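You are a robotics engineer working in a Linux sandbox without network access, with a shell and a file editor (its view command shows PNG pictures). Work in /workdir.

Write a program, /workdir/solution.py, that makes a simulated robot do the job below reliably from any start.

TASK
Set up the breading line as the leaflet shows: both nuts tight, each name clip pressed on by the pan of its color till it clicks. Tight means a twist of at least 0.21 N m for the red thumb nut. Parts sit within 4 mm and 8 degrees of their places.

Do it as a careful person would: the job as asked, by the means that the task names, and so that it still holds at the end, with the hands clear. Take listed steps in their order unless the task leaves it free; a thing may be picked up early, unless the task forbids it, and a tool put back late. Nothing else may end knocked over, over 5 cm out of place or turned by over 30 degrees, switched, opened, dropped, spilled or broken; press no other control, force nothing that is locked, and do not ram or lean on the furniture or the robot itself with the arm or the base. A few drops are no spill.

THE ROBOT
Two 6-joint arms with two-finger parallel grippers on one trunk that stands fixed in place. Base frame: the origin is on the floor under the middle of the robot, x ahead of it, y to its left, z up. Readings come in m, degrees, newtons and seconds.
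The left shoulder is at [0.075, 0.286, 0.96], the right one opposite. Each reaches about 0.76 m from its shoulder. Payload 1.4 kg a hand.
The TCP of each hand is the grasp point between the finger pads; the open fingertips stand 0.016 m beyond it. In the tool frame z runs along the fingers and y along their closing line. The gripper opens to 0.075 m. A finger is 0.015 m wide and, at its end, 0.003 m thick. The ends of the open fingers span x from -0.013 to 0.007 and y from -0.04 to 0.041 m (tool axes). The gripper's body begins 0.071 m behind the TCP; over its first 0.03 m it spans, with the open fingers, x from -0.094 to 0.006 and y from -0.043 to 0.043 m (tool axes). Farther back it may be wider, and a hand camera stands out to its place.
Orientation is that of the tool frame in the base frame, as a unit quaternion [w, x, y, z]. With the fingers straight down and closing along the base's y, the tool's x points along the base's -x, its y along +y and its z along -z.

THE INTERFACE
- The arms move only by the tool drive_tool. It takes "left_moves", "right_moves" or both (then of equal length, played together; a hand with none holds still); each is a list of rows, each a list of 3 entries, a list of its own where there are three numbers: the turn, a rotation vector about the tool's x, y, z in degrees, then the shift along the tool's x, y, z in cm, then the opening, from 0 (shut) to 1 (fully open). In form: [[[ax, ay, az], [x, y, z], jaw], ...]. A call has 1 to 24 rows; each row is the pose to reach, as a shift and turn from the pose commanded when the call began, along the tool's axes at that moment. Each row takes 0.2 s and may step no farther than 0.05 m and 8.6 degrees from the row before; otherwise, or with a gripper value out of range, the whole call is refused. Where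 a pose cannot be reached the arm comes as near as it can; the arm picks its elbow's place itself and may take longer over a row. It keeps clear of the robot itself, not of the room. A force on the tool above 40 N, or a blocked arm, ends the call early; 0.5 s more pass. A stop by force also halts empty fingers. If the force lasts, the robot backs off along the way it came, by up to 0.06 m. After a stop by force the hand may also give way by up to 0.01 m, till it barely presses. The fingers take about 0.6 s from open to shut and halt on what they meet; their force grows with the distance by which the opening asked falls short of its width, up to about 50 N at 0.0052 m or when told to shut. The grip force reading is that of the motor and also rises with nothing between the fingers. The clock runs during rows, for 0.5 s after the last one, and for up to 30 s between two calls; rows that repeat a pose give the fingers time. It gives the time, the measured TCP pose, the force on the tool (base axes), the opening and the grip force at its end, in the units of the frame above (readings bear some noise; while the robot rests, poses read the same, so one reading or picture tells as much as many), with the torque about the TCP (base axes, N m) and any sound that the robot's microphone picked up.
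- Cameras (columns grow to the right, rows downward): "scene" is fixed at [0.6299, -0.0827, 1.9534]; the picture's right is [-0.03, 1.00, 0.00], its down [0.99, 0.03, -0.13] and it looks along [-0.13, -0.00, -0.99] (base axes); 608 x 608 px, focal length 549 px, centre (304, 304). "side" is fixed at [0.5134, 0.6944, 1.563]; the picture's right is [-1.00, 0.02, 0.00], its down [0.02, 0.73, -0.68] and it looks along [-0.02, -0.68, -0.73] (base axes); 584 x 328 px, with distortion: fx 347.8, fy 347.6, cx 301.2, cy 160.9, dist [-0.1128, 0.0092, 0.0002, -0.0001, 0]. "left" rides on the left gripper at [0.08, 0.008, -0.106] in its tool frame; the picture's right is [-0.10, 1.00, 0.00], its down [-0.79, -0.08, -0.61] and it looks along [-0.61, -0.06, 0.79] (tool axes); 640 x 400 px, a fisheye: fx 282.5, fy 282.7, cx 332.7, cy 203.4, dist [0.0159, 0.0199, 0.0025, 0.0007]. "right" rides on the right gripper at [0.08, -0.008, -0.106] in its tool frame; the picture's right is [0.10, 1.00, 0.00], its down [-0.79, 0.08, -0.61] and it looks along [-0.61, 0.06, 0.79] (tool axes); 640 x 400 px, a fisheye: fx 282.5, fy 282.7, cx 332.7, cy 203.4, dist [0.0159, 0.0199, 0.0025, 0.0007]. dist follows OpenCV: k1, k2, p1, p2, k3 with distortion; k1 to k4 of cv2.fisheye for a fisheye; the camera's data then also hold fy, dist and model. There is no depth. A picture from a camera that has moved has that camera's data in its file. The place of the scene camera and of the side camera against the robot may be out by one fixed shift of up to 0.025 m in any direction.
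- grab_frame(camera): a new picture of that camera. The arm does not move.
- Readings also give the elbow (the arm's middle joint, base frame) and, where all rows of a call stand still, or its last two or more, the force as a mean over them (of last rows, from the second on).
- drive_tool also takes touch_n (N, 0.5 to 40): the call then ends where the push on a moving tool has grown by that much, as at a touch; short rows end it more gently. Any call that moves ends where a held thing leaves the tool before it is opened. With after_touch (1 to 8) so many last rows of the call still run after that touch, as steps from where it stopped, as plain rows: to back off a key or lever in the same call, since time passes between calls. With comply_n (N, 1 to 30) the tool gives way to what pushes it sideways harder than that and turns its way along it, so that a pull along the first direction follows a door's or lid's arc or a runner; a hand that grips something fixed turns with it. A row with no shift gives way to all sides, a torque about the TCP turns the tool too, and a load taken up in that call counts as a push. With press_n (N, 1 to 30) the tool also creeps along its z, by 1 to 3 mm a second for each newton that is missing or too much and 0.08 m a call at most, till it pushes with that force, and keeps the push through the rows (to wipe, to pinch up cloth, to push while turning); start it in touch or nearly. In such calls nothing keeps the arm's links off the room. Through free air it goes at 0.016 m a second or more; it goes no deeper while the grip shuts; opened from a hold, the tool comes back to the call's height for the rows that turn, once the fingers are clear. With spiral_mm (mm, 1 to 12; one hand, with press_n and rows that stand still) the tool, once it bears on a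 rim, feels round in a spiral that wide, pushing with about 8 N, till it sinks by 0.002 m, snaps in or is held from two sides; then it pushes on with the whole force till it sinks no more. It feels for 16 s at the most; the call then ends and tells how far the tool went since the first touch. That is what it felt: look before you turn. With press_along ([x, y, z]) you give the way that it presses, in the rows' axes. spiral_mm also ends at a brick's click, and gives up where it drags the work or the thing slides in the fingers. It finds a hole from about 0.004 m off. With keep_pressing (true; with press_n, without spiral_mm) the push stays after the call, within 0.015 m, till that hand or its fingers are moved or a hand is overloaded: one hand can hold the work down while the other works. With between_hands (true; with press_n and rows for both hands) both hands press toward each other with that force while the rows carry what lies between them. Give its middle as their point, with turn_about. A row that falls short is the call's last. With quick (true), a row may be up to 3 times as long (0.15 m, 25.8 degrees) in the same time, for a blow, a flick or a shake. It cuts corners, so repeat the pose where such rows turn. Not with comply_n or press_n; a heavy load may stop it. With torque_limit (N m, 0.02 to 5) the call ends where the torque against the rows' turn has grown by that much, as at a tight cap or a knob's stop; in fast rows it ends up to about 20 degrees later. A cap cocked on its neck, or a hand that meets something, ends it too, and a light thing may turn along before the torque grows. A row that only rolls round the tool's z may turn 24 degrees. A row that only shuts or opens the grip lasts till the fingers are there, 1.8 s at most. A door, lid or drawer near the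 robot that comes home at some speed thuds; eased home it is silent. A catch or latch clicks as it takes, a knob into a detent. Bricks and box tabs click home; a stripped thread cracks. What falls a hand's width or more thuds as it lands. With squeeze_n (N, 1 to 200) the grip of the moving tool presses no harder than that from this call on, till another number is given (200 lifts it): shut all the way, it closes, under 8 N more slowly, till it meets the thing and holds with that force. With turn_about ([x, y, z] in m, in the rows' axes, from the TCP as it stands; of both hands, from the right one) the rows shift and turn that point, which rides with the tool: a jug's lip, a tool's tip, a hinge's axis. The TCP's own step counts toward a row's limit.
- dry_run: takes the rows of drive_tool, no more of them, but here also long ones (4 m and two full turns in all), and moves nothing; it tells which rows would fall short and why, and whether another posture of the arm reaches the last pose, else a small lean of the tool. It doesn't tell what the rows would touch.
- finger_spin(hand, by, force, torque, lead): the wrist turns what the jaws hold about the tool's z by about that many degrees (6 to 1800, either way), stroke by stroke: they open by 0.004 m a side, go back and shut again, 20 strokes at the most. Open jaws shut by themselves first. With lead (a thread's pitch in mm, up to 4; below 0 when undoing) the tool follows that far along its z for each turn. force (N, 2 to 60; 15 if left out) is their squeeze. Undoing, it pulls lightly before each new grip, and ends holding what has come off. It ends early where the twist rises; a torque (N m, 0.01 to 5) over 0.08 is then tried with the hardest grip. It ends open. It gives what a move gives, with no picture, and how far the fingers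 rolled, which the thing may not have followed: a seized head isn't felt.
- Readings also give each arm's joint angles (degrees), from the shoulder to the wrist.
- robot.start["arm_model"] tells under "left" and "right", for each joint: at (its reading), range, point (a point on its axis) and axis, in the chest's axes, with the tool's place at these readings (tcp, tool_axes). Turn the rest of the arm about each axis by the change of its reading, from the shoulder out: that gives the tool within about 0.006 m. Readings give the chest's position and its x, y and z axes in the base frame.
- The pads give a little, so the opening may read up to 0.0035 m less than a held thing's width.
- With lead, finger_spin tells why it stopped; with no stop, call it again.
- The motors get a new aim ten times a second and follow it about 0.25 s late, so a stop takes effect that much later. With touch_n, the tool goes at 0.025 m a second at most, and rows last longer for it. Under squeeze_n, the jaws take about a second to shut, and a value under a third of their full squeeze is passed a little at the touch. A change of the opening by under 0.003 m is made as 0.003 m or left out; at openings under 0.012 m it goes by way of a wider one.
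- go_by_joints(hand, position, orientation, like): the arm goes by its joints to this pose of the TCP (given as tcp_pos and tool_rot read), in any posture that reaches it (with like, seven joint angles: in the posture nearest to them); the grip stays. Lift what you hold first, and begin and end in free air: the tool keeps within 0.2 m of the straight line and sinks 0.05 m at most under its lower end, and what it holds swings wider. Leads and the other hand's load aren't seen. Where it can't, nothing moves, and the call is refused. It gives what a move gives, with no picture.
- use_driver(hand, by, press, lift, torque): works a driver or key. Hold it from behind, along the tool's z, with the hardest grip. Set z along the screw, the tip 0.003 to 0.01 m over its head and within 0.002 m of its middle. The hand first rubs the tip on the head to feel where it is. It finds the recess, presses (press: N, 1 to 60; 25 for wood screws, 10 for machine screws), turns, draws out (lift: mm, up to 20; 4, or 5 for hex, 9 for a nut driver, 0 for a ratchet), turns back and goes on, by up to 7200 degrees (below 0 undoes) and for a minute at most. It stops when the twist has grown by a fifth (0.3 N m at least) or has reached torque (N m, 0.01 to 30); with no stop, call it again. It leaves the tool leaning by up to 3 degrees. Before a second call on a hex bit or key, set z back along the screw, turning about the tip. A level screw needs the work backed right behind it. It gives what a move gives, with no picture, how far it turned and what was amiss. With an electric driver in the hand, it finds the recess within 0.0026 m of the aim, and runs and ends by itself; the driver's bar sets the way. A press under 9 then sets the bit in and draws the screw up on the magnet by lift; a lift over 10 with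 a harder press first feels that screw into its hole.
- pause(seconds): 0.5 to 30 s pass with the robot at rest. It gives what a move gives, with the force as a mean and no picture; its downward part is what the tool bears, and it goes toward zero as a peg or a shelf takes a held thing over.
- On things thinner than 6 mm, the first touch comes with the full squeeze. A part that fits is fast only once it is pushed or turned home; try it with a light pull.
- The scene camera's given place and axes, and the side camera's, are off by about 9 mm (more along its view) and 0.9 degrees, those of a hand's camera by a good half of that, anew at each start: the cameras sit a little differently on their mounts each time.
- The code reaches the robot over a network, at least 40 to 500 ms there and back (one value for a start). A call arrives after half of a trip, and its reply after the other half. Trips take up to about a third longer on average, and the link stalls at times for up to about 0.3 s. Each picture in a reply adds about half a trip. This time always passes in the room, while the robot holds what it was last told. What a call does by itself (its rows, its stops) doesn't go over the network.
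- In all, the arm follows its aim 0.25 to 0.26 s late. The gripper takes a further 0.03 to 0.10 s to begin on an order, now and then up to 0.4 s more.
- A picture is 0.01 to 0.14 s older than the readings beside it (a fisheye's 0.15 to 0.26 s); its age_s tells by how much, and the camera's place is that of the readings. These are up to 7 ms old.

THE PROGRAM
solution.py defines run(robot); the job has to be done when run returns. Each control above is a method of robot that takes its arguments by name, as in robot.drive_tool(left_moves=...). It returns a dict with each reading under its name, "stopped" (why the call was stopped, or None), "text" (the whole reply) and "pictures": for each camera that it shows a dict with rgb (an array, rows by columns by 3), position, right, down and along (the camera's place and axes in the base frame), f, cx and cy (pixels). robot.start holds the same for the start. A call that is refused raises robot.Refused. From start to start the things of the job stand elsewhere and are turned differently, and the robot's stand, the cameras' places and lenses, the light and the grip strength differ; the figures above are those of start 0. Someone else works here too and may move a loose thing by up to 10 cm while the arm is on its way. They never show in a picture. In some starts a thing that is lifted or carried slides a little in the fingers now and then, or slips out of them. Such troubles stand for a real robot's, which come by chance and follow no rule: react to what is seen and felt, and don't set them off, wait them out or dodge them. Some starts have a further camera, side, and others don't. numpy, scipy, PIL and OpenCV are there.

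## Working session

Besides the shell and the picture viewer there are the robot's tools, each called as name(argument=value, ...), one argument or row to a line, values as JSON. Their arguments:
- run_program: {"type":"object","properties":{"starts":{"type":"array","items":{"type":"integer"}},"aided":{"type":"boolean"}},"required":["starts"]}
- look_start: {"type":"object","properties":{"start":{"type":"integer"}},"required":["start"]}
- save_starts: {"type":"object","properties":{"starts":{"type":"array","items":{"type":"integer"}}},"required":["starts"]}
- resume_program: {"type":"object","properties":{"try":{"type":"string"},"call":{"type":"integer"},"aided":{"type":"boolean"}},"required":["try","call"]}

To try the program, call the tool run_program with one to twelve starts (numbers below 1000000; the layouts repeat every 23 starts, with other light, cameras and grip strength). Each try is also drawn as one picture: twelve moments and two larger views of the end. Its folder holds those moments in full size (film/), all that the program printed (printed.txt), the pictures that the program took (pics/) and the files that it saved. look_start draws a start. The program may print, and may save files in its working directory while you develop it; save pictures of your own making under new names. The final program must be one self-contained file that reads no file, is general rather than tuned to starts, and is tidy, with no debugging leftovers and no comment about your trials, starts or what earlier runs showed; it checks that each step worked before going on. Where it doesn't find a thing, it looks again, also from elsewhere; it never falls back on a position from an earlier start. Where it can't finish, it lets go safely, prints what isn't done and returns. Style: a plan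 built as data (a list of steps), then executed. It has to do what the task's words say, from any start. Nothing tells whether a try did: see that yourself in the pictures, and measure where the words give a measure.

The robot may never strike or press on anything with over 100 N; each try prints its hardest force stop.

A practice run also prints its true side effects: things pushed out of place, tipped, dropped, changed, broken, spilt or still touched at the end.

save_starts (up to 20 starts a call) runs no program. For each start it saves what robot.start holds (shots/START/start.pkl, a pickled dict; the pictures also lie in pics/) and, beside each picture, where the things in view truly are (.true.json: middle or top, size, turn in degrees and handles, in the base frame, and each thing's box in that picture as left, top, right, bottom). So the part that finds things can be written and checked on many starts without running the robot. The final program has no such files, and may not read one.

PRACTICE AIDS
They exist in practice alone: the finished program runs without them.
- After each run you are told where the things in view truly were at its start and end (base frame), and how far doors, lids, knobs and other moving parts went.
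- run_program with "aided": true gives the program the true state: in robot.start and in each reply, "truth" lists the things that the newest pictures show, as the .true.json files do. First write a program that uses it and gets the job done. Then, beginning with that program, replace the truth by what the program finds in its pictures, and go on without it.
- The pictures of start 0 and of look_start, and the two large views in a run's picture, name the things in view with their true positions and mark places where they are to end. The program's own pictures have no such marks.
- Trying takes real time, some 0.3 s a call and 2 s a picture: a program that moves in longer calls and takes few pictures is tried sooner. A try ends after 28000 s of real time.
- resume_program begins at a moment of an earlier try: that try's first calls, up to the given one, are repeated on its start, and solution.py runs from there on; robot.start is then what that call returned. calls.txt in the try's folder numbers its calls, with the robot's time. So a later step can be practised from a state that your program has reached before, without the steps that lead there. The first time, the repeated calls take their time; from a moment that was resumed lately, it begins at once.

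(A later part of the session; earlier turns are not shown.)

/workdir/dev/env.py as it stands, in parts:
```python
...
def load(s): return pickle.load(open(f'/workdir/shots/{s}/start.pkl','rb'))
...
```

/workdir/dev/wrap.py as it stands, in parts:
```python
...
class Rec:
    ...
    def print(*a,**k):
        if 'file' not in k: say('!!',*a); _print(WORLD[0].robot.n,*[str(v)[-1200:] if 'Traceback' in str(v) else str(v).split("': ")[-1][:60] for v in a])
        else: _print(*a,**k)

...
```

```bash
cd /workdir && cat src/m_plan.py; cat dev/full.py dev/wrap.py dev/short.py dev/mk.py
```

```text
# ---------------------------------------------------------------- the plan

class Seat:
    """Where one of some alike parts belongs, in mm from the frame's foot.
    entry: how far over its place the part meets its seat. releases: how far over it the part may be let go.
    play: how far aside it still goes in. doubt: how well pictures show it there, along the frame's axes.
    leans: by how many degrees it may be tipped as it goes on.
    thread: how far over its place it comes to rest before it is screwed down."""

    def __init__(self, names, place, entry, releases, play=3, doubt=(3, 3, 10), leans=(0,), room=RELEASE_ROOM, thread=0):
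        self.names, self.pose, self.entry, self.thread = names, pose(np.multiply(place, MM)), entry * MM, thread * MM
        self.kind, self.room = next(kind for name, kind, _ in PARTS if name in names), room
        self.play, self.doubt, self.snug = play * MM, np.multiply(doubt, MM), play < 3
        self.tolerance = spread(*((0.9, 1.5) if self.snug else (1.5, 2.5)), 2, 0.6 if self.kind is GUARD else 1.5)
        ways = [(raised(self.pose, height * MM) @ pose(rotation=rot_x(lean)), (lean / 7) ** 2 + (height - releases[0]) / 5)
                for height in releases for lean in leans]
        self.goals, self.prices = map(np.array, zip(*ways))
        self.steepness = (np.maximum(self.kind.pitches - 28 - max(leans) / 2.5, 0) / 6) ** 2


def wake(world):
    """Has each arm learn where its camera and its hand truly are, and finds the parts."""
    for arm in world.arms:
        side = SIDE[arm.hand]
        arm.resync()
        arm.swing(arm.joints_for(hand_pose((0.45, 0.32 * side, 1.12), -5 * side, 72))[0])
        arm.mount, _ = arm.find_mount()
        arm.swing(PARKED)
    world.survey()
    for arm in world.arms:
        side = SIDE[arm.hand]
        for x, y, z, heading, pitch in ((0.38, 0.3, 0.99, 0, 0), (0.42, 0.1, 0.96, -80, 10)):
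            arm.swing(arm.joints_for(hand_pose((x, y * side, z), heading * side, pitch))[0])
            world.look(arm, world.frame)
        arm.swing(PARKED)
    return True


def look_down_on(world, point, height, target):
    """Takes the handier camera to a height over a point, and looks for a part."""
    views = np.array([hand_pose(point + (ahead, 0, height), heading, pitch) for pitch in (0, 10, 20, 35)
                      for ahead in (-0.05, -0.08, -0.02, -0.12) for heading in (0, -20, 20)])
    costs = np.array([reach_cost(arm, views) for arm in world.arms]) + np.arange(len(views)) / 4
    way = best_way(world, costs[..., None])
    park(world, [arm for arm in world.arms if arm is not way.arm])
    way.arm.jaw = FULL_OPENING
    travel(world, way.arm, views[way.grasp])
    return world.look(way.arm, target)


def check_guard(world):
    """Looks at the guard from close above, to tell which way it faces and where along its length it lies."""
    guard = world.parts["guard"]
    fit = look_down_on(world, guard.pose[:3, 3], 0.17, guard)
    starts = [at @ pose(EX * shift * MM) for at in (guard.pose, GUARD.turned_round(guard.pose)) for shift in range(-60, 61, 15)]
    guard.adopt(max((guard.refitted(fit, start) for start in starts), key=lambda trial: trial.matched))
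    guard.confirm(in_view=True)
    return True


def put_back(world, arm):
    """Stands the part in hand where it came from, or else near there."""
    part = arm.load
    spots, _, costs = free_spots(world, part, None)
    costs += np.minimum(reach_cost(arm, spots[:, None] @ part.kind.turns @ inverse(part.in_hand)).min(1), 100)
    best = costs.argsort()[:30]
    set_down(world, arm, np.vstack([[part.taken_from], spots[best]]), np.r_[0, costs[best]])


def recover(world):
    """Puts down what is held, takes the hands away and finds everything anew."""
    for arm in world.arms:
        if arm.load and arm.opening > 0.001:
            try:
                put_back(world, arm)
            except Trouble as trouble:
                print(trouble)
        arm.bias, arm.band = DROOP, FRICTION
        if part := arm.load:
            arm.load = part.holder = part.carrier = None
            part.pose = flat_pose(*part.pose[:2, 3], yaw_of(part.pose))
        if np.abs(arm.joints - PARKED).max() > 10:
            arm.relax()
            if arm.opening > 0.001:
                arm.grip(max(arm.jaw, arm.opening + 0.008))
            rise(world, arm, 0.02)
    park(world, world.arms)
    world.survey_again()


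def move(world, part, way, seat=None):
    """Takes a part to its seat, or to the way's spot. A grasp that has gone wrong is less liked from then on."""
    part.taken_from = part.pose
    try:
        pick(world, part, way)
        if way.spot is None:
            insert(world, way.arm, seat)
        else:
            set_down(world, way.arm, way.spot[None], np.zeros(1))
            part.moves += 1
    except Trouble:
        part.mishaps[way.arm.hand] += part.kind.kinship(way.grasp)
        raise


def bring_frame(world):
    """Takes one step toward having the frame within easy reach. Tells whether it is there."""
    fixed = []
    while tow := choose_tow(world, fixed):
        if not tow.blockers:
            tow_frame(world, tow)
            return False
        for part in tow.blockers:
            seats = [seat_costs(world, seat, tow.frames[-1]) for seat in SEATS if part.name in seat.names]
            way = way_by_spot(world, part, pick_costs(world, part), np.min(seats, 0), tow)
            if not np.isfinite(way.cost):
                fixed.append(part)
                break
            move(world, part, way)
        else:
            return False
    return True


def sits(world, part):
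    miss = misfit(world, part, part.seat)
    miss[2] -= 0 if part.tight else np.clip(miss[2], 0, part.seat.thread)
    return not part.missing and length(miss[:2]) < 0.004 and abs(miss[2]) < 0.004 and length(miss[3:]) < 6 * DEG


def fit_parts(world, seats):
    """Takes one step toward having a part on each of the seats. Tells whether they all have one."""
    empty = [seat for seat in seats if not any(part.seat is seat for part in world.parts.values())]
    if any(seat.kind is GUARD for seat in empty):
        check_guard(world)
    options = [(way_to_seat(world, world.parts[name], seat), world.parts[name], seat)
               for seat in empty for name in seat.names if not world.parts[name].seat]
    if not options:
        return True
    way, part, seat = min(options, key=lambda option: option[0].cost + hindrance(world, option[2], empty))
    if not np.isfinite(way.cost):
        raise Trouble(f"the {part.name} cannot be reached")
    move(world, part, way, seat)
    if part.seat and not sits(world, part):
        part.seat = None
        raise Trouble(f"the {part.name} does not sit right")
    return False


def tighten_nuts(world):
    """Takes one step toward having both nuts tight. Tells whether they are."""
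    slack = [part for part in world.seated() if part.kind is NUT and not part.tight]
    if slack:
        screw_down(world, slack[0])
    return not slack


def inspect(world):
    """Looks over the line from above, and takes the hands away. A part that has left its seat is fitted anew."""
    doubtful = world.seated()
    for x in (-0.09, 0.13, 0.02):
        if doubtful:
            look_down_on(world, apply(world.frame.pose, (x, 0, 0)), 0.17, world.frame)
            doubtful = [part for part in doubtful if part.seen < IN_VIEW or not sits(world, part)]
    for part in doubtful:
        part.seat = part.seat if part.seen < IN_VIEW else None
    park(world, world.arms)
    return all(part.seat for part in doubtful)


NUTS, BRIDGES = ("nut 1", "nut 2"), ("bridge 1", "bridge 2")
PREPARATION = [
    ("find the parts", wake),
    ("see which way the splash guard faces", check_guard),
    ("bring the frame within reach", bring_frame),
]
PLAN = PREPARATION + [
    ("set the splash guard on its studs", fit_parts,
     [Seat(["guard"], (0, STUD_Y, DECK), 18, [8], 2, (4, 1.5, 4), range(-24, 25, 4), 0.018)]),
    ("set the thumb nuts on the studs", fit_parts,
     [Seat(NUTS, (x, STUD_Y, 64), 12, [6], 1.3, (1, 1, 0.7), thread=7) for x in (-STUD_X, STUD_X)]),
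    ("tighten the thumb nuts", tighten_nuts),
    ("hang the pans in the frame", fit_parts,
     [Seat([name], (x, 0, 10), 48, [12, 18, 24]) for name, x in zip(("white pan", "yellow pan", "orange pan"), WINDOWS)]),
    ("lay the grids in their pans", fit_parts,
     [Seat([name], (x, 0, 14), 46, [1, 8, 15, 22]) for name, x in zip(("sifting grid", "draining grid"), WINDOWS)]),
    ("set the drip bridges over the joints", fit_parts,
     [Seat(BRIDGES, (x, 0, 49.5), 10.5, [1]) for x in (-52.5, 52.5)]),
    ("press the name clips on", fit_parts,
     [Seat([name], (x, RIB_Y, DECK), 5.5, [1], 1.3, (1.2, 1.2, 1))
      for name, x in zip(("starch clip", "egg clip", "crumbs clip"), WINDOWS)]),
    ("stand the fork cup in its hole", fit_parts, [Seat(["cup"], (*CUP_HOLE, FLOOR), 53, [2, 12, 22])]),
    ("check the whole line", inspect),
]
SEATS = tuple(seat for _, _, *lists in PLAN for seats in lists for seat in seats)


def carry_out(world, number):
    """Repeats a step of the plan till it reports its end, and recovers from troubles on the way.
    An earlier step of the assembly that has come undone goes first."""
    troubles = 0
    for _ in range(40):
        try:
            if world.troubled:
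                recover(world)
            world.troubled = False
            if troubles > 5:
                break
            if all(step(world, *arguments) for _, step, *arguments in PLAN[min(number, len(PREPARATION)):number + 1]):
                return True
        except (Trouble, world.robot.Refused) as trouble:
            print(f"Trouble in '{PLAN[number][0]}': {trouble}")
            troubles, world.troubled = troubles + 1, True
    return False


def run(robot):
    world = World(robot)
    for number in range(len(PLAN)):
        if not carry_out(world, number):
            print("Not done:", "; ".join(title for title, *_ in PLAN[number:]))
            return
    print("The breading line is set up.")
def body(world):
    first=0 if 'RESUME' not in globals() else 3 if world.seated() else 2
    for k in range(len(PLAN))[first:globals().get('LAST',99)]:
        if not carry_out(world,k): print('NOT DONE',PLAN[k][0]); break
    say(clock(world),'end')
def run(robot): guarded(robot,body)


import pickle as _pk, time as _t, base64 as _b, zlib as _z, traceback as _tb, os as _os, sys as _sys
class Rec:
    def __init__(s,robot): s.r=robot; s.start=robot.start; s.Refused=robot.Refused; s.log=[]; s.n=globals().get('CALL0',0); s.truth=None
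    def __getattr__(s,n):
        f=getattr(s.r,n)
        def g(**k):
            d=f(**k); s.n+=1
            if d.get('truth'): s.truth=d['truth']
            if n!='grab_frame':
                if d.get('stopped'): say('!! STOP',s.n,d['stopped'][:90])
                snd=[l for l in d['text'].split('\n') if 'sound' in l.lower() or 'heard' in l.lower()]
                if snd: say('!! SND',s.n,snd)
            s.log.append((n,k,d if n=='grab_frame' else {a:b for a,b in d.items() if a!='pictures'})); return d
        return g
    def note(s,*a): s.log.append(('note',a,None))
    def save(s):
        for n,k,d in s.log:
            if n=='grab_frame':
                for p in d['pictures'].values(): p['rgb']=cv2.imencode('.jpg',p['rgb'],[1,96,cv2.IMWRITE_JPEG_SAMPLING_FACTOR,cv2.IMWRITE_JPEG_SAMPLING_FACTOR_444])[1]
        _pk.dump((s.start,s.log),open('log.pkl','wb'))
np.set_printoptions(suppress=True,precision=1,linewidth=200)
def g6(v): return np.r_[v[:3]/MM,v[3:]/DEG]
def ori(yaw=0,pitch=0): return rot_z(yaw)@rot_y(-pitch)@FINGERS_DOWN
def _draw(fit,sc=2):
    im=cv2.resize((255*(fit.view.rgb/255.)**.8).astype('u1'),None,fx=sc,fy=sc,interpolation=cv2.INTER_CUBIC)
    if len(fit.owner)>=10:
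        for p,m in zip(fit.linearise(fit.state)[0],fit.match):
            cv2.circle(im,tuple(int(v) for v in ((p+.5)*sc-.5)*8),5,(0,255,0) if m>0.3 else (255,0,255),-1,cv2.LINE_AA,3)
    return im[::-1,::-1,::-1].copy() if fit.view.fisheye else im[...,::-1]
def _state(world):
    return dict(parts={n:{k:(v.hand if k=='holder' and v else SEATS.index(v) if k=='seat' and v else v) for k,v in vars(p).items() if k not in('shape','kind')} for n,p in world.parts.items()},
        arms={a.hand:{k:(v.name if k=='load' and v else v) for k,v in vars(a).items() if k not in('robot','reply')} for a in world.arms},
        world={k:v for k,v in vars(world).items() if k not in('robot','parts','frame','arms')})
def _restore(world,st):
    arms={a.hand:a for a in world.arms}; vars(world).update(st['world'])
    if 'table' in st: world.table=np.array([[.3,-.5],[.8,.5]])
    for n,d in st['parts'].items():
        p=world.parts[n]; vars(p).update(d); p.holder=arms.get(p.holder); p.seat=None if p.seat is None else SEATS[p.seat]
        if p.cov.shape==(6,6): p.cov=block_diag(p.cov,np.zeros((3,3)))
    for h,d in st['arms'].items():
        a=arms[h]; vars(a).update(d); a.load=world.parts.get(a.load)
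        if globals().get('RESET'): a.band=FRICTION
STATES={}; LOOKS=[]; VERBOSE=False; FOCUS=[None]
def mark(world,name):
    STATES[name]=(world.robot.n,_pk.dumps(_state(world))); print('MARK',name,world.robot.n,flush=True)
_look=World.look
def _look2(self,arm,*a,**k):
    before=_pk.dumps(_state(self)); fit=_look(self,arm,*a,**k); n=self.robot.n
    LOOKS.append((n,arm.hand,before,_pk.dumps(_state(self))))
    _os.makedirs('fit',exist_ok=True); cv2.imwrite(f'fit/{n:04d}.jpg',_draw(fit),[1,75])
    if True:
        f=arm.load or FOCUS[0]
        say('             look',n,g6(gap(fit.camera,fit.starts[0])),'frame %.2f/%d'%(self.frame.agreement,self.frame.seen),f and '%s %.2f/%d'%(f.name,f.agreement,f.seen))
    return fit
World.look=_look2
def guarded(robot,body):
    robot=Rec(robot)
    if 'RESUME' in globals():
        pic=dict(rgb=np.zeros((8,8,3),'u1'),right=EX,down=EY,along=EZ,position=EX,f=1,cx=0,cy=0); robot.start=dict(robot.start,pictures=dict(left=pic,right=pic))
        for h in SIDE:
            for k,v in(('_tool_rot',[1,0,0,0]),('_tcp_pos',[.3,0,1]),('_opening',0)): robot.start.setdefault(h+k,v)
    world=WORLD[0]=World(robot)
    if 'RESUME' in globals(): _restore(world,_pk.loads(_z.decompress(_b.b64decode(RESUME))))
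    try: body(world)
    except Exception: print(_tb.format_exc()[-1200:])
    robot.save(); _pk.dump((STATES,LOOKS),open('states.pkl','wb'))
_follow=Arm.follow
def _follow2(self,path,*a,**k):
    q,b,w=self.joints,self.bias,self.band
    try: _follow(self,path,*a,**k)
    finally: self.robot.note('follow',self.hand,self.robot.n,q,np.array(path)[-1],self.joints,b,w,k.get('free',True))
Arm.follow=_follow2
LOGF=open('trace.txt','w') if 'open' in dir(__builtins__) or True else None
def say(*a): print(*a,file=LOGF,flush=True)
_TN={'frame':'breading frame','white pan':'white breading pan','yellow pan':'yellow breading pan','orange pan':'orange breading pan','guard':'splash guard','bridge':'drip bridge','nut':'red thumb nut','egg clip':'egg name clip','crumbs clip':'crumbs name clip','starch clip':'starch name clip','cup':'fork cup'}
def true_rel(world,part):
    T=world.robot.truth; T=T['things'] if isinstance(T,dict) else T
    if not T: return ''
    n=part.name.rstrip(' 12'); c=[o for o in T if o['name']==_TN.get(n,n)]; f=[o for o in T if o['name']=='breading frame']
    if not c or not f: return 'unseen'
    o=min(c,key=lambda o:length(np.array(o['centre'][:2])-part.pose[:2,3])); f=f[0]
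    F=flat_pose(*f['centre'][:2],f['yaw'])@pose((-0.0275,-0.0015,0))
    if part is world.frame: return 'TRUE %.3f %.3f %.0f'%(*F[:2,3],f['yaw'])
    p=apply(inverse(F),o['centre'])/MM; return 'TRUE(%.0f %.0f z%.0f yaw%.0f tilt%.0f)'%(p[0],p[1],(o['foot_top_z'][0]-TABLE)/MM,wrap(o['yaw']-f['yaw']),o['tilt'])
def clock(world):
    return '%4d %4.0fs'%(world.robot.n,next((d['time_s'] for n,k,d in world.robot.log[::-1] if d and 'time_s' in d),0))
WORLD=[None]
def _trace(name,before=None,after=None):
    f=globals()[name]
    def g(*a,**k):
        w=WORLD[0]
        if before: say(clock(w),name,before(*a))
        r=f(*a,**k)
        try:
            if after: say(clock(w),' ',name,'->',after(r,*a))
        except Exception as e: say('trace error',name,e)
        return r
    globals()[name]=g
def _rel(w,p): 
    at=inverse(w.frame.pose)@p.pose; return '%s (%.1f %.1f z%.1f yaw%.1f tilt%.1f) %.2f/%d %s'%(p.name,*at[:3,3]/MM,yaw_of(at),tilt_of(at),p.agreement,p.seen,true_rel(w,p))
def _gn(kind,g): return 'p%d h%d'%(PITCHES[g%14],g//28)
def _mv(w,p,way,seat=None):
    FOCUS[0]=p; mark(w,'m%d'%w.robot.n,True)
    return '%s %s %s t%d cost %.1f %s'%(p.name,way.arm.hand,_gn(p.kind,way.grasp),TWISTS[way.twist],way.cost,'seat' if way.spot is None else 'spot %.2f %.2f %.2f'%tuple(way.spot[:3,3]))
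def _tw(w,t):
    FOCUS[0]=w.frame; mark(w,'m%d'%w.robot.n,True)
    return '%s %s from %.3f %.3f %.0f to %.3f %.3f %.0f'%(t.arm.hand,_gn(FRAME,t.grasp),*w.frame.pose[:2,3],yaw_of(w.frame.pose),*t.frames[-1][:2,3],yaw_of(t.frames[-1]))
def mark(world,name,quiet=False):
    STATES[name]=(world.robot.n,_pk.dumps(_state(world)))
if 'move' in globals():
    _trace('move',_mv); _trace('tow_frame',_tw,lambda r,w,t:'%.3f %.3f %.1f %.2f %s'%(*w.frame.pose[:2,3],yaw_of(w.frame.pose),w.frame.agreement,true_rel(w,w.frame)))
    _trace('pick',None,lambda r,w,p,way:'open %.1f off %s %.2f/%d'%(way.arm.opening/MM,g6(gap(inverse(p.in_hand),p.kind.grasps[way.grasp])),p.agreement,p.seen))
    _trace('close_in',None,lambda r,w,a,*k:_rel(w,a.load)); _trace('held_fast',None,lambda r,w,a,s:'%s %s'%(r,_rel(w,a.load))); _trace('check_guard',None,lambda r,w:_rel(w,w.parts['guard'])); _trace('look_down_on',None,lambda r,w,*k:' '.join('%s:%.2f/%d:%.0f,%.0f,%.0f'%(p.name[:2],p.agreement,p.seen,length(misfit(w,p,p.seat)[:2])/MM,misfit(w,p,p.seat)[2]/MM,length(misfit(w,p,p.seat)[3:])/DEG) for p in w.seated())); _trace('let_go',lambda w,a,*k:_rel(w,a.load),lambda r,w,*k:_rel(w,FOCUS[0]))
    _trace('screw_down',lambda w,n:(FOCUS.__setitem__(0,n),mark(w,'m%d'%w.robot.n),n.name)[2],lambda r,w,n:_rel(w,n)); _trace('recover',lambda w:'',lambda r,w:' '.join('%.2f'%p.mark for p in w.loose()))
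    _trace('press_home',None,lambda r,a:'%s %s'%(r,a.reply[a.hand+'_ft_force'])); _trace('next_offset',None,lambda r,w,a,s,m:'%s after %s %s'%(r/MM,np.array(m[-1])/MM,true_rel(w,a.load)))
    _print=print
    def print(*a,**k):
        if 'file' not in k: say('!!',*a); _print(WORLD[0].robot.n,*[str(v)[-1200:] if 'Traceback' in str(v) else str(v).split("': ")[-1][:60] for v in a])
        else: _print(*a,**k)

_bear=Arm.bear
def _bear2(self,path,force=(0,0,0),pace=GENTLE,**k):
    _bear(self,path,force,pace,**k)
    if pace is STEADY: say(clock(WORLD[0]),'stroke',self.hand,'T',self.reply[self.hand+'_torque'][2],'o%.1f'%(self.opening/MM),true_rel(WORLD[0],FOCUS[0]))
Arm.bear=_bear2
def screw_down(world,nut):
    say(clock(world),'skip screw',_rel(world,nut)); nut.tight=True
_sits=sits
def sits(world,part):
    t,part.tight=part.tight,False; r=_sits(world,part); part.tight=t; return r
# usage: mk.py script [try mark]
import sys,glob,pickle,base64,zlib
src=''.join(open(f).read() for f in sorted(glob.glob('/workdir/src/*.py')))
extra=''
if len(sys.argv)>2:
    d=glob.glob(f'/workdir/runs/{sys.argv[2]}*')[0]; S,L=pickle.load(open(d+'/states.pkl','rb')); n,st=S[sys.argv[3]] if not sys.argv[3].isdigit() else [(l[0],l[3]) for l in L if l[0]==int(sys.argv[3])][0]
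    extra=f"CALL0={n}\nRESUME={base64.b64encode(zlib.compress(st))!r}\n"; print('resume',d.split('/')[-1],'call',n)
open('/workdir/solution.py','w').write(src+'\n'+extra+open('/workdir/dev/wrap.py').read()+open(sys.argv[1]).read())
compile(open('/workdir/solution.py').read(),'s','exec')
```

```bash
cd /workdir && export OMP_NUM_THREADS=1 OPENBLAS_NUM_THREADS=1 && cat dev/tr.sh dev/tx.py dev/raw.py dev/fv.py; python dev/tx.py 042_121 1222 1240
```

```text
#!/bin/bash
# tr.sh run_start from to [looks]
f=$(ls -d /workdir/runs/${1%_*}_start${1#*_})/trace.txt
awk -v a=${2:-0} -v b=${3:-99999} -v l=$4 '{ if ($1=="look") n=$2; else if ($1!="!!") n=$1; if (n+0>=a && n+0<=b && (l!="" || $1!="look")) print }' $f | sed -E 's/ +/ /g; s/\[ /[/g; s/ \]/]/g' | cut -c1-150
# tx.py run from to : reply texts (non reading lines)
import pickle,sys,glob,numpy as np
r,s=sys.argv[1].split('_'); d0=glob.glob(f'/workdir/runs/{r}_start{s}')[0]; st,log=pickle.load(open(d0+'/log.pkl','rb'))
log=[l for l in log if l[0]!='note']; n0=len(open(d0+'/calls.txt').read().strip().split('\n'))-len(log)
for n in range(int(sys.argv[2]),int(sys.argv[3])+1):
    if n-n0-1>=len(log): break
    name,k,d=log[n-n0-1]
    if name=='grab_frame': print(n,'pic'); continue
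    h='left' if 'left_moves' in k or k.get('hand')=='left' else 'right'
    extra=[l[:260] for l in d['text'].split('\n') if not l.startswith(('left_','right_','time','chest','stops')) and 'allow a turn' not in l]
    print(n,name[:5],h[0],len(k.get(h+'_moves',[])),d[h+'_tcp_pos'],np.delete(d[h+'_joint angles'],2).tolist(),'F',d[h+'_ft_force'],'o',d[h+'_opening'],*extra)
# raw.py run from to : full request and reply
import pickle,sys,glob,numpy as np
r,s=sys.argv[1].split('_'); d0=glob.glob(f'/workdir/runs/{r}_start{s}')[0]; st,log=pickle.load(open(d0+'/log.pkl','rb'))
log=[l for l in log if l[0]!='note']; n0=len(open(d0+'/calls.txt').read().strip().split('\n'))-len(log)
for n in range(int(sys.argv[2]),int(sys.argv[3])+1):
    name,k,d=log[n-n0-1]
    if name=='grab_frame': print(n,'pic'); continue
    for a,v in k.items():
        if a.endswith('moves'):
            for row in (v if len(v)<6 else v[-5:]): print('   ',np.round(row[0],2),np.round(row[1],3),round(row[2],3))
        else: print('   ',a,v)
    h='left' if 'left_moves' in k or k.get('hand')=='left' else 'right'; o='right' if h=='left' else 'left'
    print(n,' | '.join(l for l in d['text'].split('\n') if not l.startswith((o+'_','chest'))))
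# fv.py ncols scale [crop x0,y0,x1,y1|-] run:n run:n ...
import sys,glob,cv2,numpy as np
nc,sc,crop=int(sys.argv[1]),float(sys.argv[2]),sys.argv[3]; ims=[]
for a in sys.argv[4:]:
    if ':' in a: run,a=a.split(':'); r,s=run.split('_') if '_' in run else (run,'')
    d=glob.glob(f'/workdir/runs/{r}_start{s or "*"}')[0]; a=max(n for n in (int(f[-8:-4]) for f in glob.glob(d+'/fit/*.jpg')) if n<=int(a)); im=cv2.imread(f'{d}/fit/{a:04d}.jpg')
    if crop!='-': x0,y0,x1,y1=map(int,crop.split(',')); im=im[y0:y1,x0:x1]
    im=cv2.resize(im,None,fx=sc,fy=sc,interpolation=cv2.INTER_AREA); cv2.putText(im,f'{s}:{a}',(4,16),0,.55,(0,255,255),2); ims.append(im)
while len(ims)%nc: ims.append(ims[0]*0)
cv2.imwrite('/workdir/v/a.png',np.vstack([np.hstack(ims[i:i+nc]) for i in range(0,len(ims),nc)]))
1222 drive r 7 [0.5428, -0.1098, 0.8232] [15.0, 59.6, 52.3, 59.5, 56.2, -67.3] F [-4.4, 0.6, -1.8] o 0.0192
1223 pic
1224 drive r 8 [0.5412, -0.1096, 0.8155] [15.0, 60.5, 52.3, 59.3, 56.2, -67.3] F [-4.2, -1.0, 1.9] o 0.0192
1225 pic
1226 drive r 6 [0.5415, -0.1106, 0.8149] [15.0, 60.5, 52.3, 59.3, 56.3, -67.3] F [-5.1, -0.6, 3.0] o 0.0192
1227 drive r 6 [0.541, -0.1106, 0.8139] [15.1, 60.5, 52.5, 59.2, 56.7, -67.4] F [0.8, -0.1, 7.5] o 0.0192
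1228 drive r 6 [0.5408, -0.1113, 0.813] [15.1, 60.6, 52.6, 59.2, 56.8, -67.4] F [-2.4, -0.5, 11.7] o 0.0192
1229 drive r 6 [0.5409, -0.1114, 0.8121] [15.1, 60.6, 52.7, 59.1, 56.9, -67.4] F [-2.3, -0.3, 13.2] o 0.0192
1230 drive r 6 [0.5407, -0.1127, 0.8113] [15.0, 60.6, 52.9, 59.0, 56.9, -67.4] F [-1.3, -0.2, 19.1] o 0.0192
1231 drive r 6 [0.5391, -0.1122, 0.8092] [15.1, 60.8, 53.0, 59.1, 57.0, -67.6] F [-2.5, -1.5, 23.4] o 0.0192 heard: snap
1232 drive r 10 [0.5415, -0.1092, 0.814] [15.1, 60.7, 52.2, 59.2, 56.3, -67.5] F [-1.0, 0.1, 1.0] o 0.0192 heard: pop
1233 drive r 4 [0.5419, -0.1096, 0.8143] [15.1, 60.7, 52.2, 59.2, 56.2, -67.5] F [-1.4, -1.0, -1.6] o 0.0192
1234 drive r 2 [0.5411, -0.1095, 0.8145] [15.1, 60.6, 52.2, 59.4, 56.2, -67.5] F [-1.2, 0.1, -1.3] o 0.0281 heard: snap
1235 drive r 9 [0.5429, -0.1095, 0.8378] [15.0, 59.9, 48.4, 63.7, 56.2, -67.5] F [-1.3, 0.0, -0.3] o 0.0281
1236 pic
1237 drive r 24 [0.5197, -0.5664, 0.8591] [-30.4, 49.7, 62.0, 43.7, 89.4, 1.2] F [7.9, -4.4, -0.4] o 0.0513
1238 drive r 5 [0.5108, -0.5815, 0.8585] [-32.2, 49.4, 62.7, 42.9, 90.3, 3.3] F [2.8, 0.0, -0.2] o 0.0513
1239 pic
1240 drive r 10 [0.5137, -0.582, 0.8437] [-32.1, 50.1, 65.1, 39.2, 90.3, 3.3] F [-3.9, 2.2, -0.7] o 0.0513
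```

```bash
cd /workdir && dev/tr.sh 042_134 0 240 l | cut -c1-200
```

```text
 look 11 [-13. -11.7 -0.2 -0. -2.4 -3.2] frame 0.54/454 None
 look 13 [5.4 -0.5 -0.4 0.4 0.3 0.2] frame 0.54/559 None
 look 17 [-6. -18.9 9.4 -0.2 3.5 1.7] frame 0.66/395 None
 look 19 [-2.8 -2. -0.2 -0.8 0.6 0.1] frame 0.65/550 None
 look 23 [-2.1 -0.3 0.5 0.1 -0.3 -0.] frame 0.50/153 None
 23 90s look_down_on -> 
 23 90s move nut 1 left p28 h9 t0 cost 5.7 spot 0.57 0.35 0.74
 look 25 [-2. 1.8 -0.4 -0.1 0.3 0.3] frame 0.44/255 nut 1 0.67/48
 look 27 [-0.5 -0.6 -0.2 -0.1 0.2 -0.1] frame 0.45/236 nut 1 0.65/53
 look 29 [-0.1 0.3 0.1 -0. 0.2 0.] frame 0.43/87 nut 1 0.60/28
 look 33 [-0.1 -0.4 -0.1 -0. 0.1 -0.] frame 0.49/106 nut 1 0.52/40
 33 134s pick -> open 26.4 off [-0.8 0.9 0.6 -0. -0.2 0.] 0.52/40
 look 35 [-1.3 -1.8 -1.3 -0.1 0.3 0.2] frame 0.60/404 nut 1 0.58/40
 look 37 [-0.7 -1.7 -0.5 -0.1 0.3 0.2] frame 0.62/404 nut 1 0.56/40
 37 143s close_in -> nut 1 (278.2 -44.8 z13.7 yaw-83.7 tilt0.1) 0.56/40 TRUE(277 -47 z13 yaw62 tilt0)
 38 146s let_go nut 1 (278.2 -44.8 z13.7 yaw-83.7 tilt0.1) 0.56/40 TRUE(277 -46 z3 yaw62 tilt1)
 look 42 [-0.2 -1.6 -0.6 -0.1 0.2 -0.] frame 0.58/450 nut 1 0.56/58
 42 151s let_go -> nut 1 (278.9 -44.1 z0.9 yaw-83.8 tilt0.2) 0.56/58 TRUE(277 -47 z0 yaw57 tilt0)
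 42 151s move crumbs clip right p0 h0 t0 cost 7.1 spot 0.33 -0.15 0.74
 look 47 [-0.2 -1.2 -1.4 -0.3 0.3 0.] frame 0.65/538 crumbs clip 0.83/60
 look 49 [-0. -1.5 -0.6 -0.2 0.1 -0.] frame 0.65/519 crumbs clip 0.79/65
 look 51 [-0.1 -0.9 -0.7 -0.2 0.1 -0.] frame 0.64/499 crumbs clip 0.77/67
 look 54 [-0.2 -0.5 -0.5 -0.1 0. -0.] frame 0.66/539 crumbs clip 0.82/37
 54 179s pick -> open 19.2 off [-1. -0.1 -0.8 0.4 -0.1 -0.1] 0.82/37
 look 56 [0.1 -0.5 0.8 0.2 0.1 0.1] frame 0.62/421 crumbs clip 0.82/37
 look 58 [-0.4 -1. 0.1 0. 0.2 -0.] frame 0.62/375 crumbs clip 0.83/37
 58 187s close_in -> crumbs clip (-181.5 266.6 z10.1 yaw20.9 tilt0.4) 0.83/37 TRUE(-179 266 z9 yaw21 tilt0)
 59 190s let_go crumbs clip (-181.5 266.6 z10.1 yaw20.9 tilt0.4) 0.83/37 TRUE(-180 269 z0 yaw21 tilt0)
 look 63 [-0.3 -1. 0.1 0.1 0.1 -0.] frame 0.64/409 crumbs clip 0.82/61
 63 194s let_go -> crumbs clip (-183.1 269.7 z1.1 yaw20.7 tilt0.2) 0.82/61 TRUE(-180 269 z0 yaw21 tilt0)
 63 194s move starch clip right p35 h0 t0 cost 7.5 spot 0.53 -0.17 0.74
 look 65 [-0.7 -1.1 -1.2 -0.5 -0.1 0.2] frame 0.62/377 starch clip 0.92/54
 look 67 [-0.3 -1.4 -0.9 -0.4 -0.1 -0.] frame 0.61/390 starch clip 0.92/57
 look 70 [0.3 -1.3 -1. -0.3 -0. -0.2] frame 0.62/348 starch clip 0.84/50
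 look 76 [-0.4 -0.9 -0.9 -0.3 0. 0.1] frame 0.63/368 starch clip 0.87/33
 76 221s pick -> open 19.2 off [-0.2 -0. 0.6 0.1 0.5 0.1] 0.87/33
 look 79 [-0.1 -0.6 0.6 0.1 0.1 0.] frame 0.65/444 starch clip 0.60/33
 look 81 [0.3 0.1 0.2 0.1 -0. 0.1] frame 0.64/446 starch clip 0.67/33
 81 232s close_in -> starch clip (-232.5 74.6 z12.7 yaw-99.1 tilt0.4) 0.67/33 TRUE(-230 76 z12 yaw81 tilt0)
 82 235s let_go starch clip (-232.5 74.6 z12.7 yaw-99.1 tilt0.4) 0.67/33 TRUE(-232 80 z0 yaw81 tilt0)
 look 86 [0. -0.6 0.2 0.1 0.1 0.1] frame 0.63/423 starch clip 0.75/55
 86 240s let_go -> starch clip (-233.8 77.6 z-0.0 yaw-99.4 tilt0.1) 0.75/55 TRUE(-232 80 z0 yaw81 tilt0)
 86 240s move guard right p28 h5 t0 cost 7.2 spot 0.59 -0.07 0.80
 look 89 [-0.8 0.9 -1.4 -0.4 -0.1 0.2] frame 0.65/439 guard 0.75/168
 look 92 [-0.3 -0. -0.8 -0.4 -0. 0.2] frame 0.66/437 guard 0.62/176
 look 95 [0.5 -1.1 -0.5 -0.3 -0.1 -0.] frame 0.64/434 guard 0.64/201
 look 102 [0. -0.7 -0.3 -0.3 0. -0.1] frame 0.65/436 guard 0.74/128
 102 273s pick -> open 3.6 off [-0.3 -1.7 -0.2 1.7 0.4 0.2] 0.74/128
 look 105 [-0.3 -1.3 0.4 0.2 -0. 0.1] frame 0.70/620 guard 0.52/125
 look 107 [-0.3 -0.3 0.3 0.3 0. 0.2] frame 0.70/611 guard 0.43/127
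 107 284s close_in -> guard (-138.1 -2.4 z67.4 yaw90.4 tilt0.5) 0.43/127 TRUE(-139 -1 z63 yaw90 tilt2)
 108 286s let_go guard (-138.1 -2.4 z67.4 yaw90.4 tilt0.5) 0.43/127 TRUE(-140 -0 z58 yaw90 tilt1)
 look 112 [-0.5 0.3 0.3 0.2 0. 0.2] frame 0.70/598 guard 0.51/174
 112 292s let_go -> guard (-138.2 -3.6 z58.0 yaw90.5 tilt0.1) 0.51/174 TRUE(-141 -0 z58 yaw90 tilt0)
 112 292s move egg clip left p20 h0 t0 cost 7.8 spot 0.55 0.42 0.74
 look 116 [1.1 -1.7 0.6 -0.1 -0.4 -0.1] frame 0.63/290 egg clip 0.79/69
 look 119 [1. -0.9 0.2 -0. -0.4 0.1] frame 0.62/280 egg clip 0.78/60
 look 121 [0.5 -0.9 -0. 0. -0.3 -0.1] frame 0.58/278 egg clip 0.70/66
 look 124 [0.8 -0.4 -0.1 0. -0.3 0.] frame 0.62/282 egg clip 0.72/41
 124 334s pick -> open 19.2 off [0.4 0. 0.1 -0.5 -0.3 -0.6] 0.72/41
 look 127 [-0.5 -0.4 -0.1 -0.2 -0.1 0.1] frame 0.55/324 egg clip 0.66/43
 look 129 [-0.5 -0.6 -0. -0.1 -0.1 0.2] frame 0.53/274 egg clip 0.69/21
 129 345s close_in -> egg clip (352.4 -32.4 z8.8 yaw-98.5 tilt0.8) 0.69/21 TRUE(350 -37 z7 yaw-100 tilt1)
 130 348s let_go egg clip (352.4 -32.4 z8.8 yaw-98.5 tilt0.8) 0.69/21 TRUE(350 -38 z0 yaw-100 tilt0)
 look 134 [0.2 -0.9 0.1 -0.1 -0. -0.1] frame 0.56/323 egg clip 0.86/54
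 134 353s let_go -> egg clip (352.3 -33.4 z1.3 yaw-99.1 tilt0.3) 0.86/54 TRUE(350 -38 z0 yaw-100 tilt0)
 134 353s tow_frame left p20 h11 from 0.570 0.071 99 to 0.389 0.079 84
 look 136 [0.5 -0.3 -0.6 0.3 -0.2 -0.2] frame 0.55/444 frame 0.55/444
 look 139 [0.7 0. -0.6 0.2 -0.3 -0.2] frame 0.59/433 frame 0.59/433
 look 142 [1.3 0.6 -0.2 0.2 -0.1 -0.1] frame 0.60/387 frame 0.60/387
 look 171 [-0.1 1.5 -0.3 0.3 -0. 0.] frame 0.60/413 frame 0.60/413
 171 431s tow_frame -> 0.391 0.078 84.1 0.60 TRUE 0.401 0.097 85
 look 176 [0.1 2.1 0. 0.2 0. -0.2] frame 0.69/629 frame 0.69/629
 176 451s look_down_on -> 
 176 451s check_guard -> guard (-149.3 -32.5 z58.1 yaw-90.0 tilt0.8) 0.52/226 TRUE(-138 -32 z58 yaw90 tilt0)
 176 451s move guard right p20 h3 t0 cost 1.5 seat
 look 178 [0. 1.2 1. 0.3 0.1 0.] frame 0.70/495 guard 0.47/183
 look 180 [0.5 0.3 0.9 0.3 0.1 -0.] frame 0.71/494 guard 0.47/188
 look 182 [0.6 0.3 0.8 0.2 0. -0.1] frame 0.70/487 guard 0.45/183
 look 187 [-0.4 1. 0.7 0.2 0.2 0.] frame 0.70/478 guard 0.39/131
 187 476s pick -> open 3.6 off [-0.5 -0.2 -0.7 -3. -0.3 0.1] 0.39/131
 look 189 [-0.8 -0.8 0.1 -0.3 0.1 0.] frame 0.67/488 guard 0.56/129
 look 191 [1.1 -1. -1.1 -0.2 0.3 0.1] frame 0.73/491 guard 0.51/123
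 look 196 [1.1 -0.8 -0.3 -0.2 0.2 0.1] frame 0.72/483 guard 0.48/122
 look 201 [-0.1 -0.1 -0.3 -0.1 0. 0.1] frame 0.69/494 guard 0.56/120
 look 206 [-0.3 0.3 0.2 -0. -0. 0.2] frame 0.69/493 guard 0.56/120
 206 513s close_in -> guard (6.2 96.8 z82.4 yaw0.0 tilt1.9) 0.56/120 TRUE(11 104 z74 yaw179 tilt9)
 look 209 [0.3 0. 1.3 0.1 -0.2 0.1] frame 0.69/496 guard 0.55/120
 209 517s next_offset -> [-3. 0.] after [0. 0. 24.] TRUE(13 104 z74 yaw-180 tilt9)
 look 214 [-1.8 0.3 0.3 -0.2 0.1 -0.] frame 0.69/432 guard 0.47/124
 look 219 [0.7 -0.6 -0.7 -0. 0.2 0.] frame 0.70/548 guard 0.50/120
 look 221 [1.6 -0.8 -0.3 0. 0.3 0.2] frame 0.67/504 guard 0.54/121
 look 226 [1.2 -0.8 -0.4 -0. 0.2 0.2] frame 0.65/515 guard 0.54/120
 226 545s close_in -> guard (-4.3 96.7 z83.0 yaw-0.0 tilt0.6) 0.54/120 TRUE(3 106 z72 yaw179 tilt9)
 look 230 [-1. 0.2 1.9 -0. -0.1 0.1] frame 0.65/556 guard 0.47/121
 230 551s next_offset -> [3. 0.] after [-3. 0. 15.1] TRUE(2 104 z58 yaw179 tilt10)
 look 238 [3.5 -0.3 -2.6 0.2 0.3 0.3] frame 0.68/413 guard 0.52/119
```

```bash
cd /workdir && ls runs/042_start134 && ls runs | tail -30 | tr '\n' ' ' && du -sh runs && df -h /workdir | tail -1 && python - <<'E'
import pickle
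st,log=pickle.load(open('/workdir/runs/042_start134/log.pkl','rb'))
t=[d['truth'] for n,k,d in log if d and d.get('truth')][-1]
print(type(t)); T=t['things'] if isinstance(t,dict) else t
for o in T: print(o)
E
```

```text
calls.txt
film
film.png
fit
log.pkl
pics
printed.txt
solution.py
states.pkl
trace.txt
035_start17 035_start22 035_start7 036_start0 037_start23 037_start33 037_start43 038_start100 038_start101 038_start102 038_start103 038_start104 038_start112 038_start95 038_start96 039_start95 040_start95 041_start95 042_start117 042_start120 042_start121 042_start123 042_start124 042_start126 042_start127 042_start128 042_start130 042_start131 042_start133 042_start134 6.2G	runs
/dev/vda        252G  8.3G   73G  11% /
<class 'list'>
{'name': 'breading frame', 'centre': [0.402, 0.125, 0.778], 'size': [0.385, 0.233, 0.076], 'yaw': 85.0, 'tilt': 0, 'foot_top_z': [0.74, 0.816]}
{'name': 'white breading pan', 'centre': [0.391, -0.006, 0.776], 'size': [0.101, 0.156, 0.05], 'yaw': -95.0, 'tilt': 0, 'foot_top_z': [0.751, 0.801]}
{'name': 'yellow breading pan', 'centre': [0.4, 0.097, 0.776], 'size': [0.101, 0.156, 0.05], 'yaw': -95.0, 'tilt': 0, 'foot_top_z': [0.751, 0.801]}
{'name': 'orange breading pan', 'centre': [0.411, 0.203, 0.776], 'size': [0.101, 0.156, 0.05], 'yaw': -96.0, 'tilt': 0, 'foot_top_z': [0.751, 0.801]}
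{'name': 'sifting grid', 'centre': [0.393, -0.006, 0.776], 'size': [0.067, 0.12, 0.042], 'yaw': 85.0, 'tilt': 0, 'foot_top_z': [0.755, 0.797]}
{'name': 'draining grid', 'centre': [0.405, 0.095, 0.776], 'size': [0.067, 0.12, 0.042], 'yaw': -96.0, 'tilt': 0, 'foot_top_z': [0.755, 0.797]}
{'name': 'drip bridge', 'centre': [0.398, 0.047, 0.805], 'size': [0.033, 0.12, 0.03], 'yaw': 85.0, 'tilt': 0, 'foot_top_z': [0.79, 0.82]}
{'name': 'drip bridge', 'centre': [0.407, 0.149, 0.805], 'size': [0.033, 0.12, 0.03], 'yaw': 84.0, 'tilt': 0, 'foot_top_z': [0.79, 0.82]}
{'name': 'fork cup', 'centre': [0.389, 0.286, 0.788], 'size': [0.039, 0.039, 0.085], 'yaw': 51.0, 'tilt': 0, 'foot_top_z': [0.746, 0.831]}
{'name': 'splash guard', 'centre': [0.303, 0.106, 0.835], 'size': [0.28, 0.035, 0.075], 'yaw': 85.0, 'tilt': 0, 'foot_top_z': [0.798, 0.873]}
{'name': 'starch name clip', 'centre': [0.489, -0.016, 0.805], 'size': [0.052, 0.02, 0.014], 'yaw': -95.0, 'tilt': 0, 'foot_top_z': [0.798, 0.812]}
{'name': 'egg name clip', 'centre': [0.499, 0.088, 0.805], 'size': [0.052, 0.02, 0.014], 'yaw': -96.0, 'tilt': 0, 'foot_top_z': [0.798, 0.812]}
{'name': 'crumbs name clip', 'centre': [0.509, 0.193, 0.805], 'size': [0.052, 0.02, 0.014], 'yaw': 84.0, 'tilt': 0, 'foot_top_z': [0.798, 0.812]}
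{'name': 'red thumb nut', 'centre': [0.314, 0.216, 0.812], 'size': [0.028, 0.028, 0.016], 'yaw': 56.0, 'tilt': 0, 'foot_top_z': [0.804, 0.82]}
{'name': 'red thumb nut', 'centre': [0.293, -0.003, 0.812], 'size': [0.028, 0.028, 0.016], 'yaw': 76.0, 'tilt': 0, 'foot_top_z': [0.804, 0.82]}
```

```bash
cd /workdir && cat runs/042_start134/printed.txt | tail -5; tail -3 runs/042_start134/calls.txt | cut -c1-300; ls runs/042_start134/film runs/042_start134/pics | head -30; cat > dev/ev.py <<'E'
# ev.py run : final true errors of the parts, from aided logs
import pickle,sys,glob,numpy as np
NOM={'breading frame':[(27.5,1.5,778)],'splash guard':[(0,100,835)],'red thumb nut':[(-110,98,812),(110,98,812)],'white breading pan':[(-105,0,776)],'yellow breading pan':[(0,0,776)],'orange breading pan':[(105,0,776)],
'sifting grid':[(-105,0,776)],'draining grid':[(0,0,776)],'drip bridge':[(-52.5,0,805),(52.5,0,805)],'starch name clip':[(-105,-98,805)],'egg name clip':[(0,-98,805)],'crumbs name clip':[(105,-98,805)],'fork cup':[(187.5,30,788)]}
def R(a): a=np.radians(a); return np.array([[np.cos(a),-np.sin(a)],[np.sin(a),np.cos(a)]])
def errors(T):
    f=[o for o in T if o['name']=='breading frame'][0]; yaw=f['yaw']; org=np.array(f['centre'][:2])*1000-R(yaw)@(27.5,1.5)
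    def rows():
        out=[]
        for o in T:
            if o['name'] not in NOM: continue
            p=np.r_[(np.array(o['centre'][:2])*1000-org)@R(yaw),o['centre'][2]*1000]; n=min(NOM[o['name']],key=lambda n:np.linalg.norm(p-n)); out.append((o,np.array(n,float),p-n))
        return out
    for _ in range(2):
        A=[];b=[]
        for o,n,e in rows():
            if any(k in o['name'] for k in('frame','nut','clip')) and np.abs(e).max()<4: A+=[[1,0,-n[1]],[0,1,n[0]]]; b+=list(e[:2])
        A+=[[0,0,50]]; b+=[0]
        x=np.linalg.lstsq(np.array(A,float),np.array(b),rcond=None)[0]; org=org+R(yaw)@x[:2]; yaw+=np.degrees(x[2])
    return [(o['name'],e,0 if 'nut' in o['name'] or 'cup' in o['name'] else (o['yaw']-yaw+(180 if 'guard' in o['name'] else 90))%(360 if 'guard' in o['name'] else 180)-(180 if 'guard' in o['name'] else 90),o['tilt']) for o,n,e in rows()]
def line(T):
    E=errors(T); return '%2d '%len(E)+' '.join('%s%s(%.0f,%.0f,%.0f|%.0f,%d)'%('**' if np.linalg.norm(e)>3.5 or np.hypot(y,t)>7 else '',n.split()[0][:3]+n.split()[-1][:1],*e,y,t) for n,e,y,t in E if np.linalg.norm(e)>1.9 or np.hypot(y,t)>2.9)
if __name__=='__main__':
  for d in sorted(glob.glob(f'/workdir/runs/{sys.argv[1]}_start*')):
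    st,log=pickle.load(open(d+'/log.pkl','rb')); last={}
    for n,k,r in log:
        if r and r.get('truth'):
            by={}
            for o in r['truth']: by.setdefault(o['name'],[]).append(o)
            last.update({a:b for a,b in by.items() if len(b)>=len(last.get(a,[]))})
    print(d.split('start')[1],line(sum(last.values(),[]))[:330])
E
python dev/ev.py 042
```

```text
358 the guard does not go onto its seat
381 the guard is not where it was expected
1423 3243.1 s grab_frame
1424 3250.2 s drive_tool
1425 3251.4 s drive_tool
runs/042_start134/film:
00_0s.png
01_60s.png
02_179s.png
03_284s.png
04_572s.png
05_834s.png
06_1094s.png
07_1348s.png
08_1850s.png
09_2277s.png
10_2950s.png
11_3252s.png

runs/042_start134/pics:
000_left.json
000_left.png
000_right.json
000_right.png
000_scene.json
000_scene.png
000_side.json
000_side.png
004_left.json
004_left.png
010_right.json
010_right.png
013_scene.json
013_scene.png
016_left.json
117 15 **drag(-2,3,0|-0,0) drib(1,3,0|-0,0)
120 15 **sifg(4,-2,0|-0,0) drib(1,-2,0|1,0)
121 15 drib(-1,-2,0|-0,0)
123 15 **whip(-29,5,43|45,18) **yelp(-394,249,-11|-49,0) **sifg(479,343,-15|-12,0) **drag(322,144,-15|-78,0) **drib(322,-11,-50|-28,0) **drib(402,135,-50|-1,0) **forc(79,203,-6|0,0) **stac(406,141,-58|-28,0) **eggc(-219,10,-58|2,0) **cruc(342,35,-58|61,0)
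124 15 **drag(-0,4,0|-0,0) drib(1,2,0|-0,0) drib(-1,2,0|-0,0)
126 15 drag(-1,-2,0|0,0) drib(-2,2,0|0,0)
127 15 **sifg(3,4,0|0,0) drib(-1,3,0|0,0)
128 15 sifg(-1,2,0|0,0) drib(-1,-3,0|0,0)
130 15 **whip(-164,-162,-11|88,0) **yelp(-296,8,-11|-44,0) **orap(-397,-298,-11|-84,0) **sifg(459,48,-15|-9,0) **drag(460,-162,-15|-15,0) **drib(273,-139,-50|-24,0) **drib(299,-311,-50|-74,0) **forc(368,-283,-6|0,0) **splg(52,-381,-58|-2,0) **stac(77,-250,-58|-79,0) **eggc(52,-258,-58|-3,0) **cruc(37,-239,-58|10,0) **redn(-34,-441,-
131 15 **sifg(1,5,0|0,0) **drag(2,4,0|0,0) drib(-1,2,0|0,0)
133 15 **whip(-181,-112,-11|-89,0) **yelp(-319,90,-11|-33,0) **orap(-415,-261,-11|86,0) **sifg(414,82,-15|-90,0) **drag(325,-110,-15|35,0) **drib(509,39,-50|74,0) **drib(292,-235,-50|68,0) **forc(334,-202,-6|0,0) **splg(-32,-288,-58|-177,0) **stac(521,-96,-58|35,0) **eggc(296,-160,-58|-24,0) **cruc(353,38,-58|65,0) **redn(-80,-392,-
134 15 sifg(1,-2,0|0,0) **drag(-2,-4,0|-1,0) drib(2,-2,0|0,0)
```

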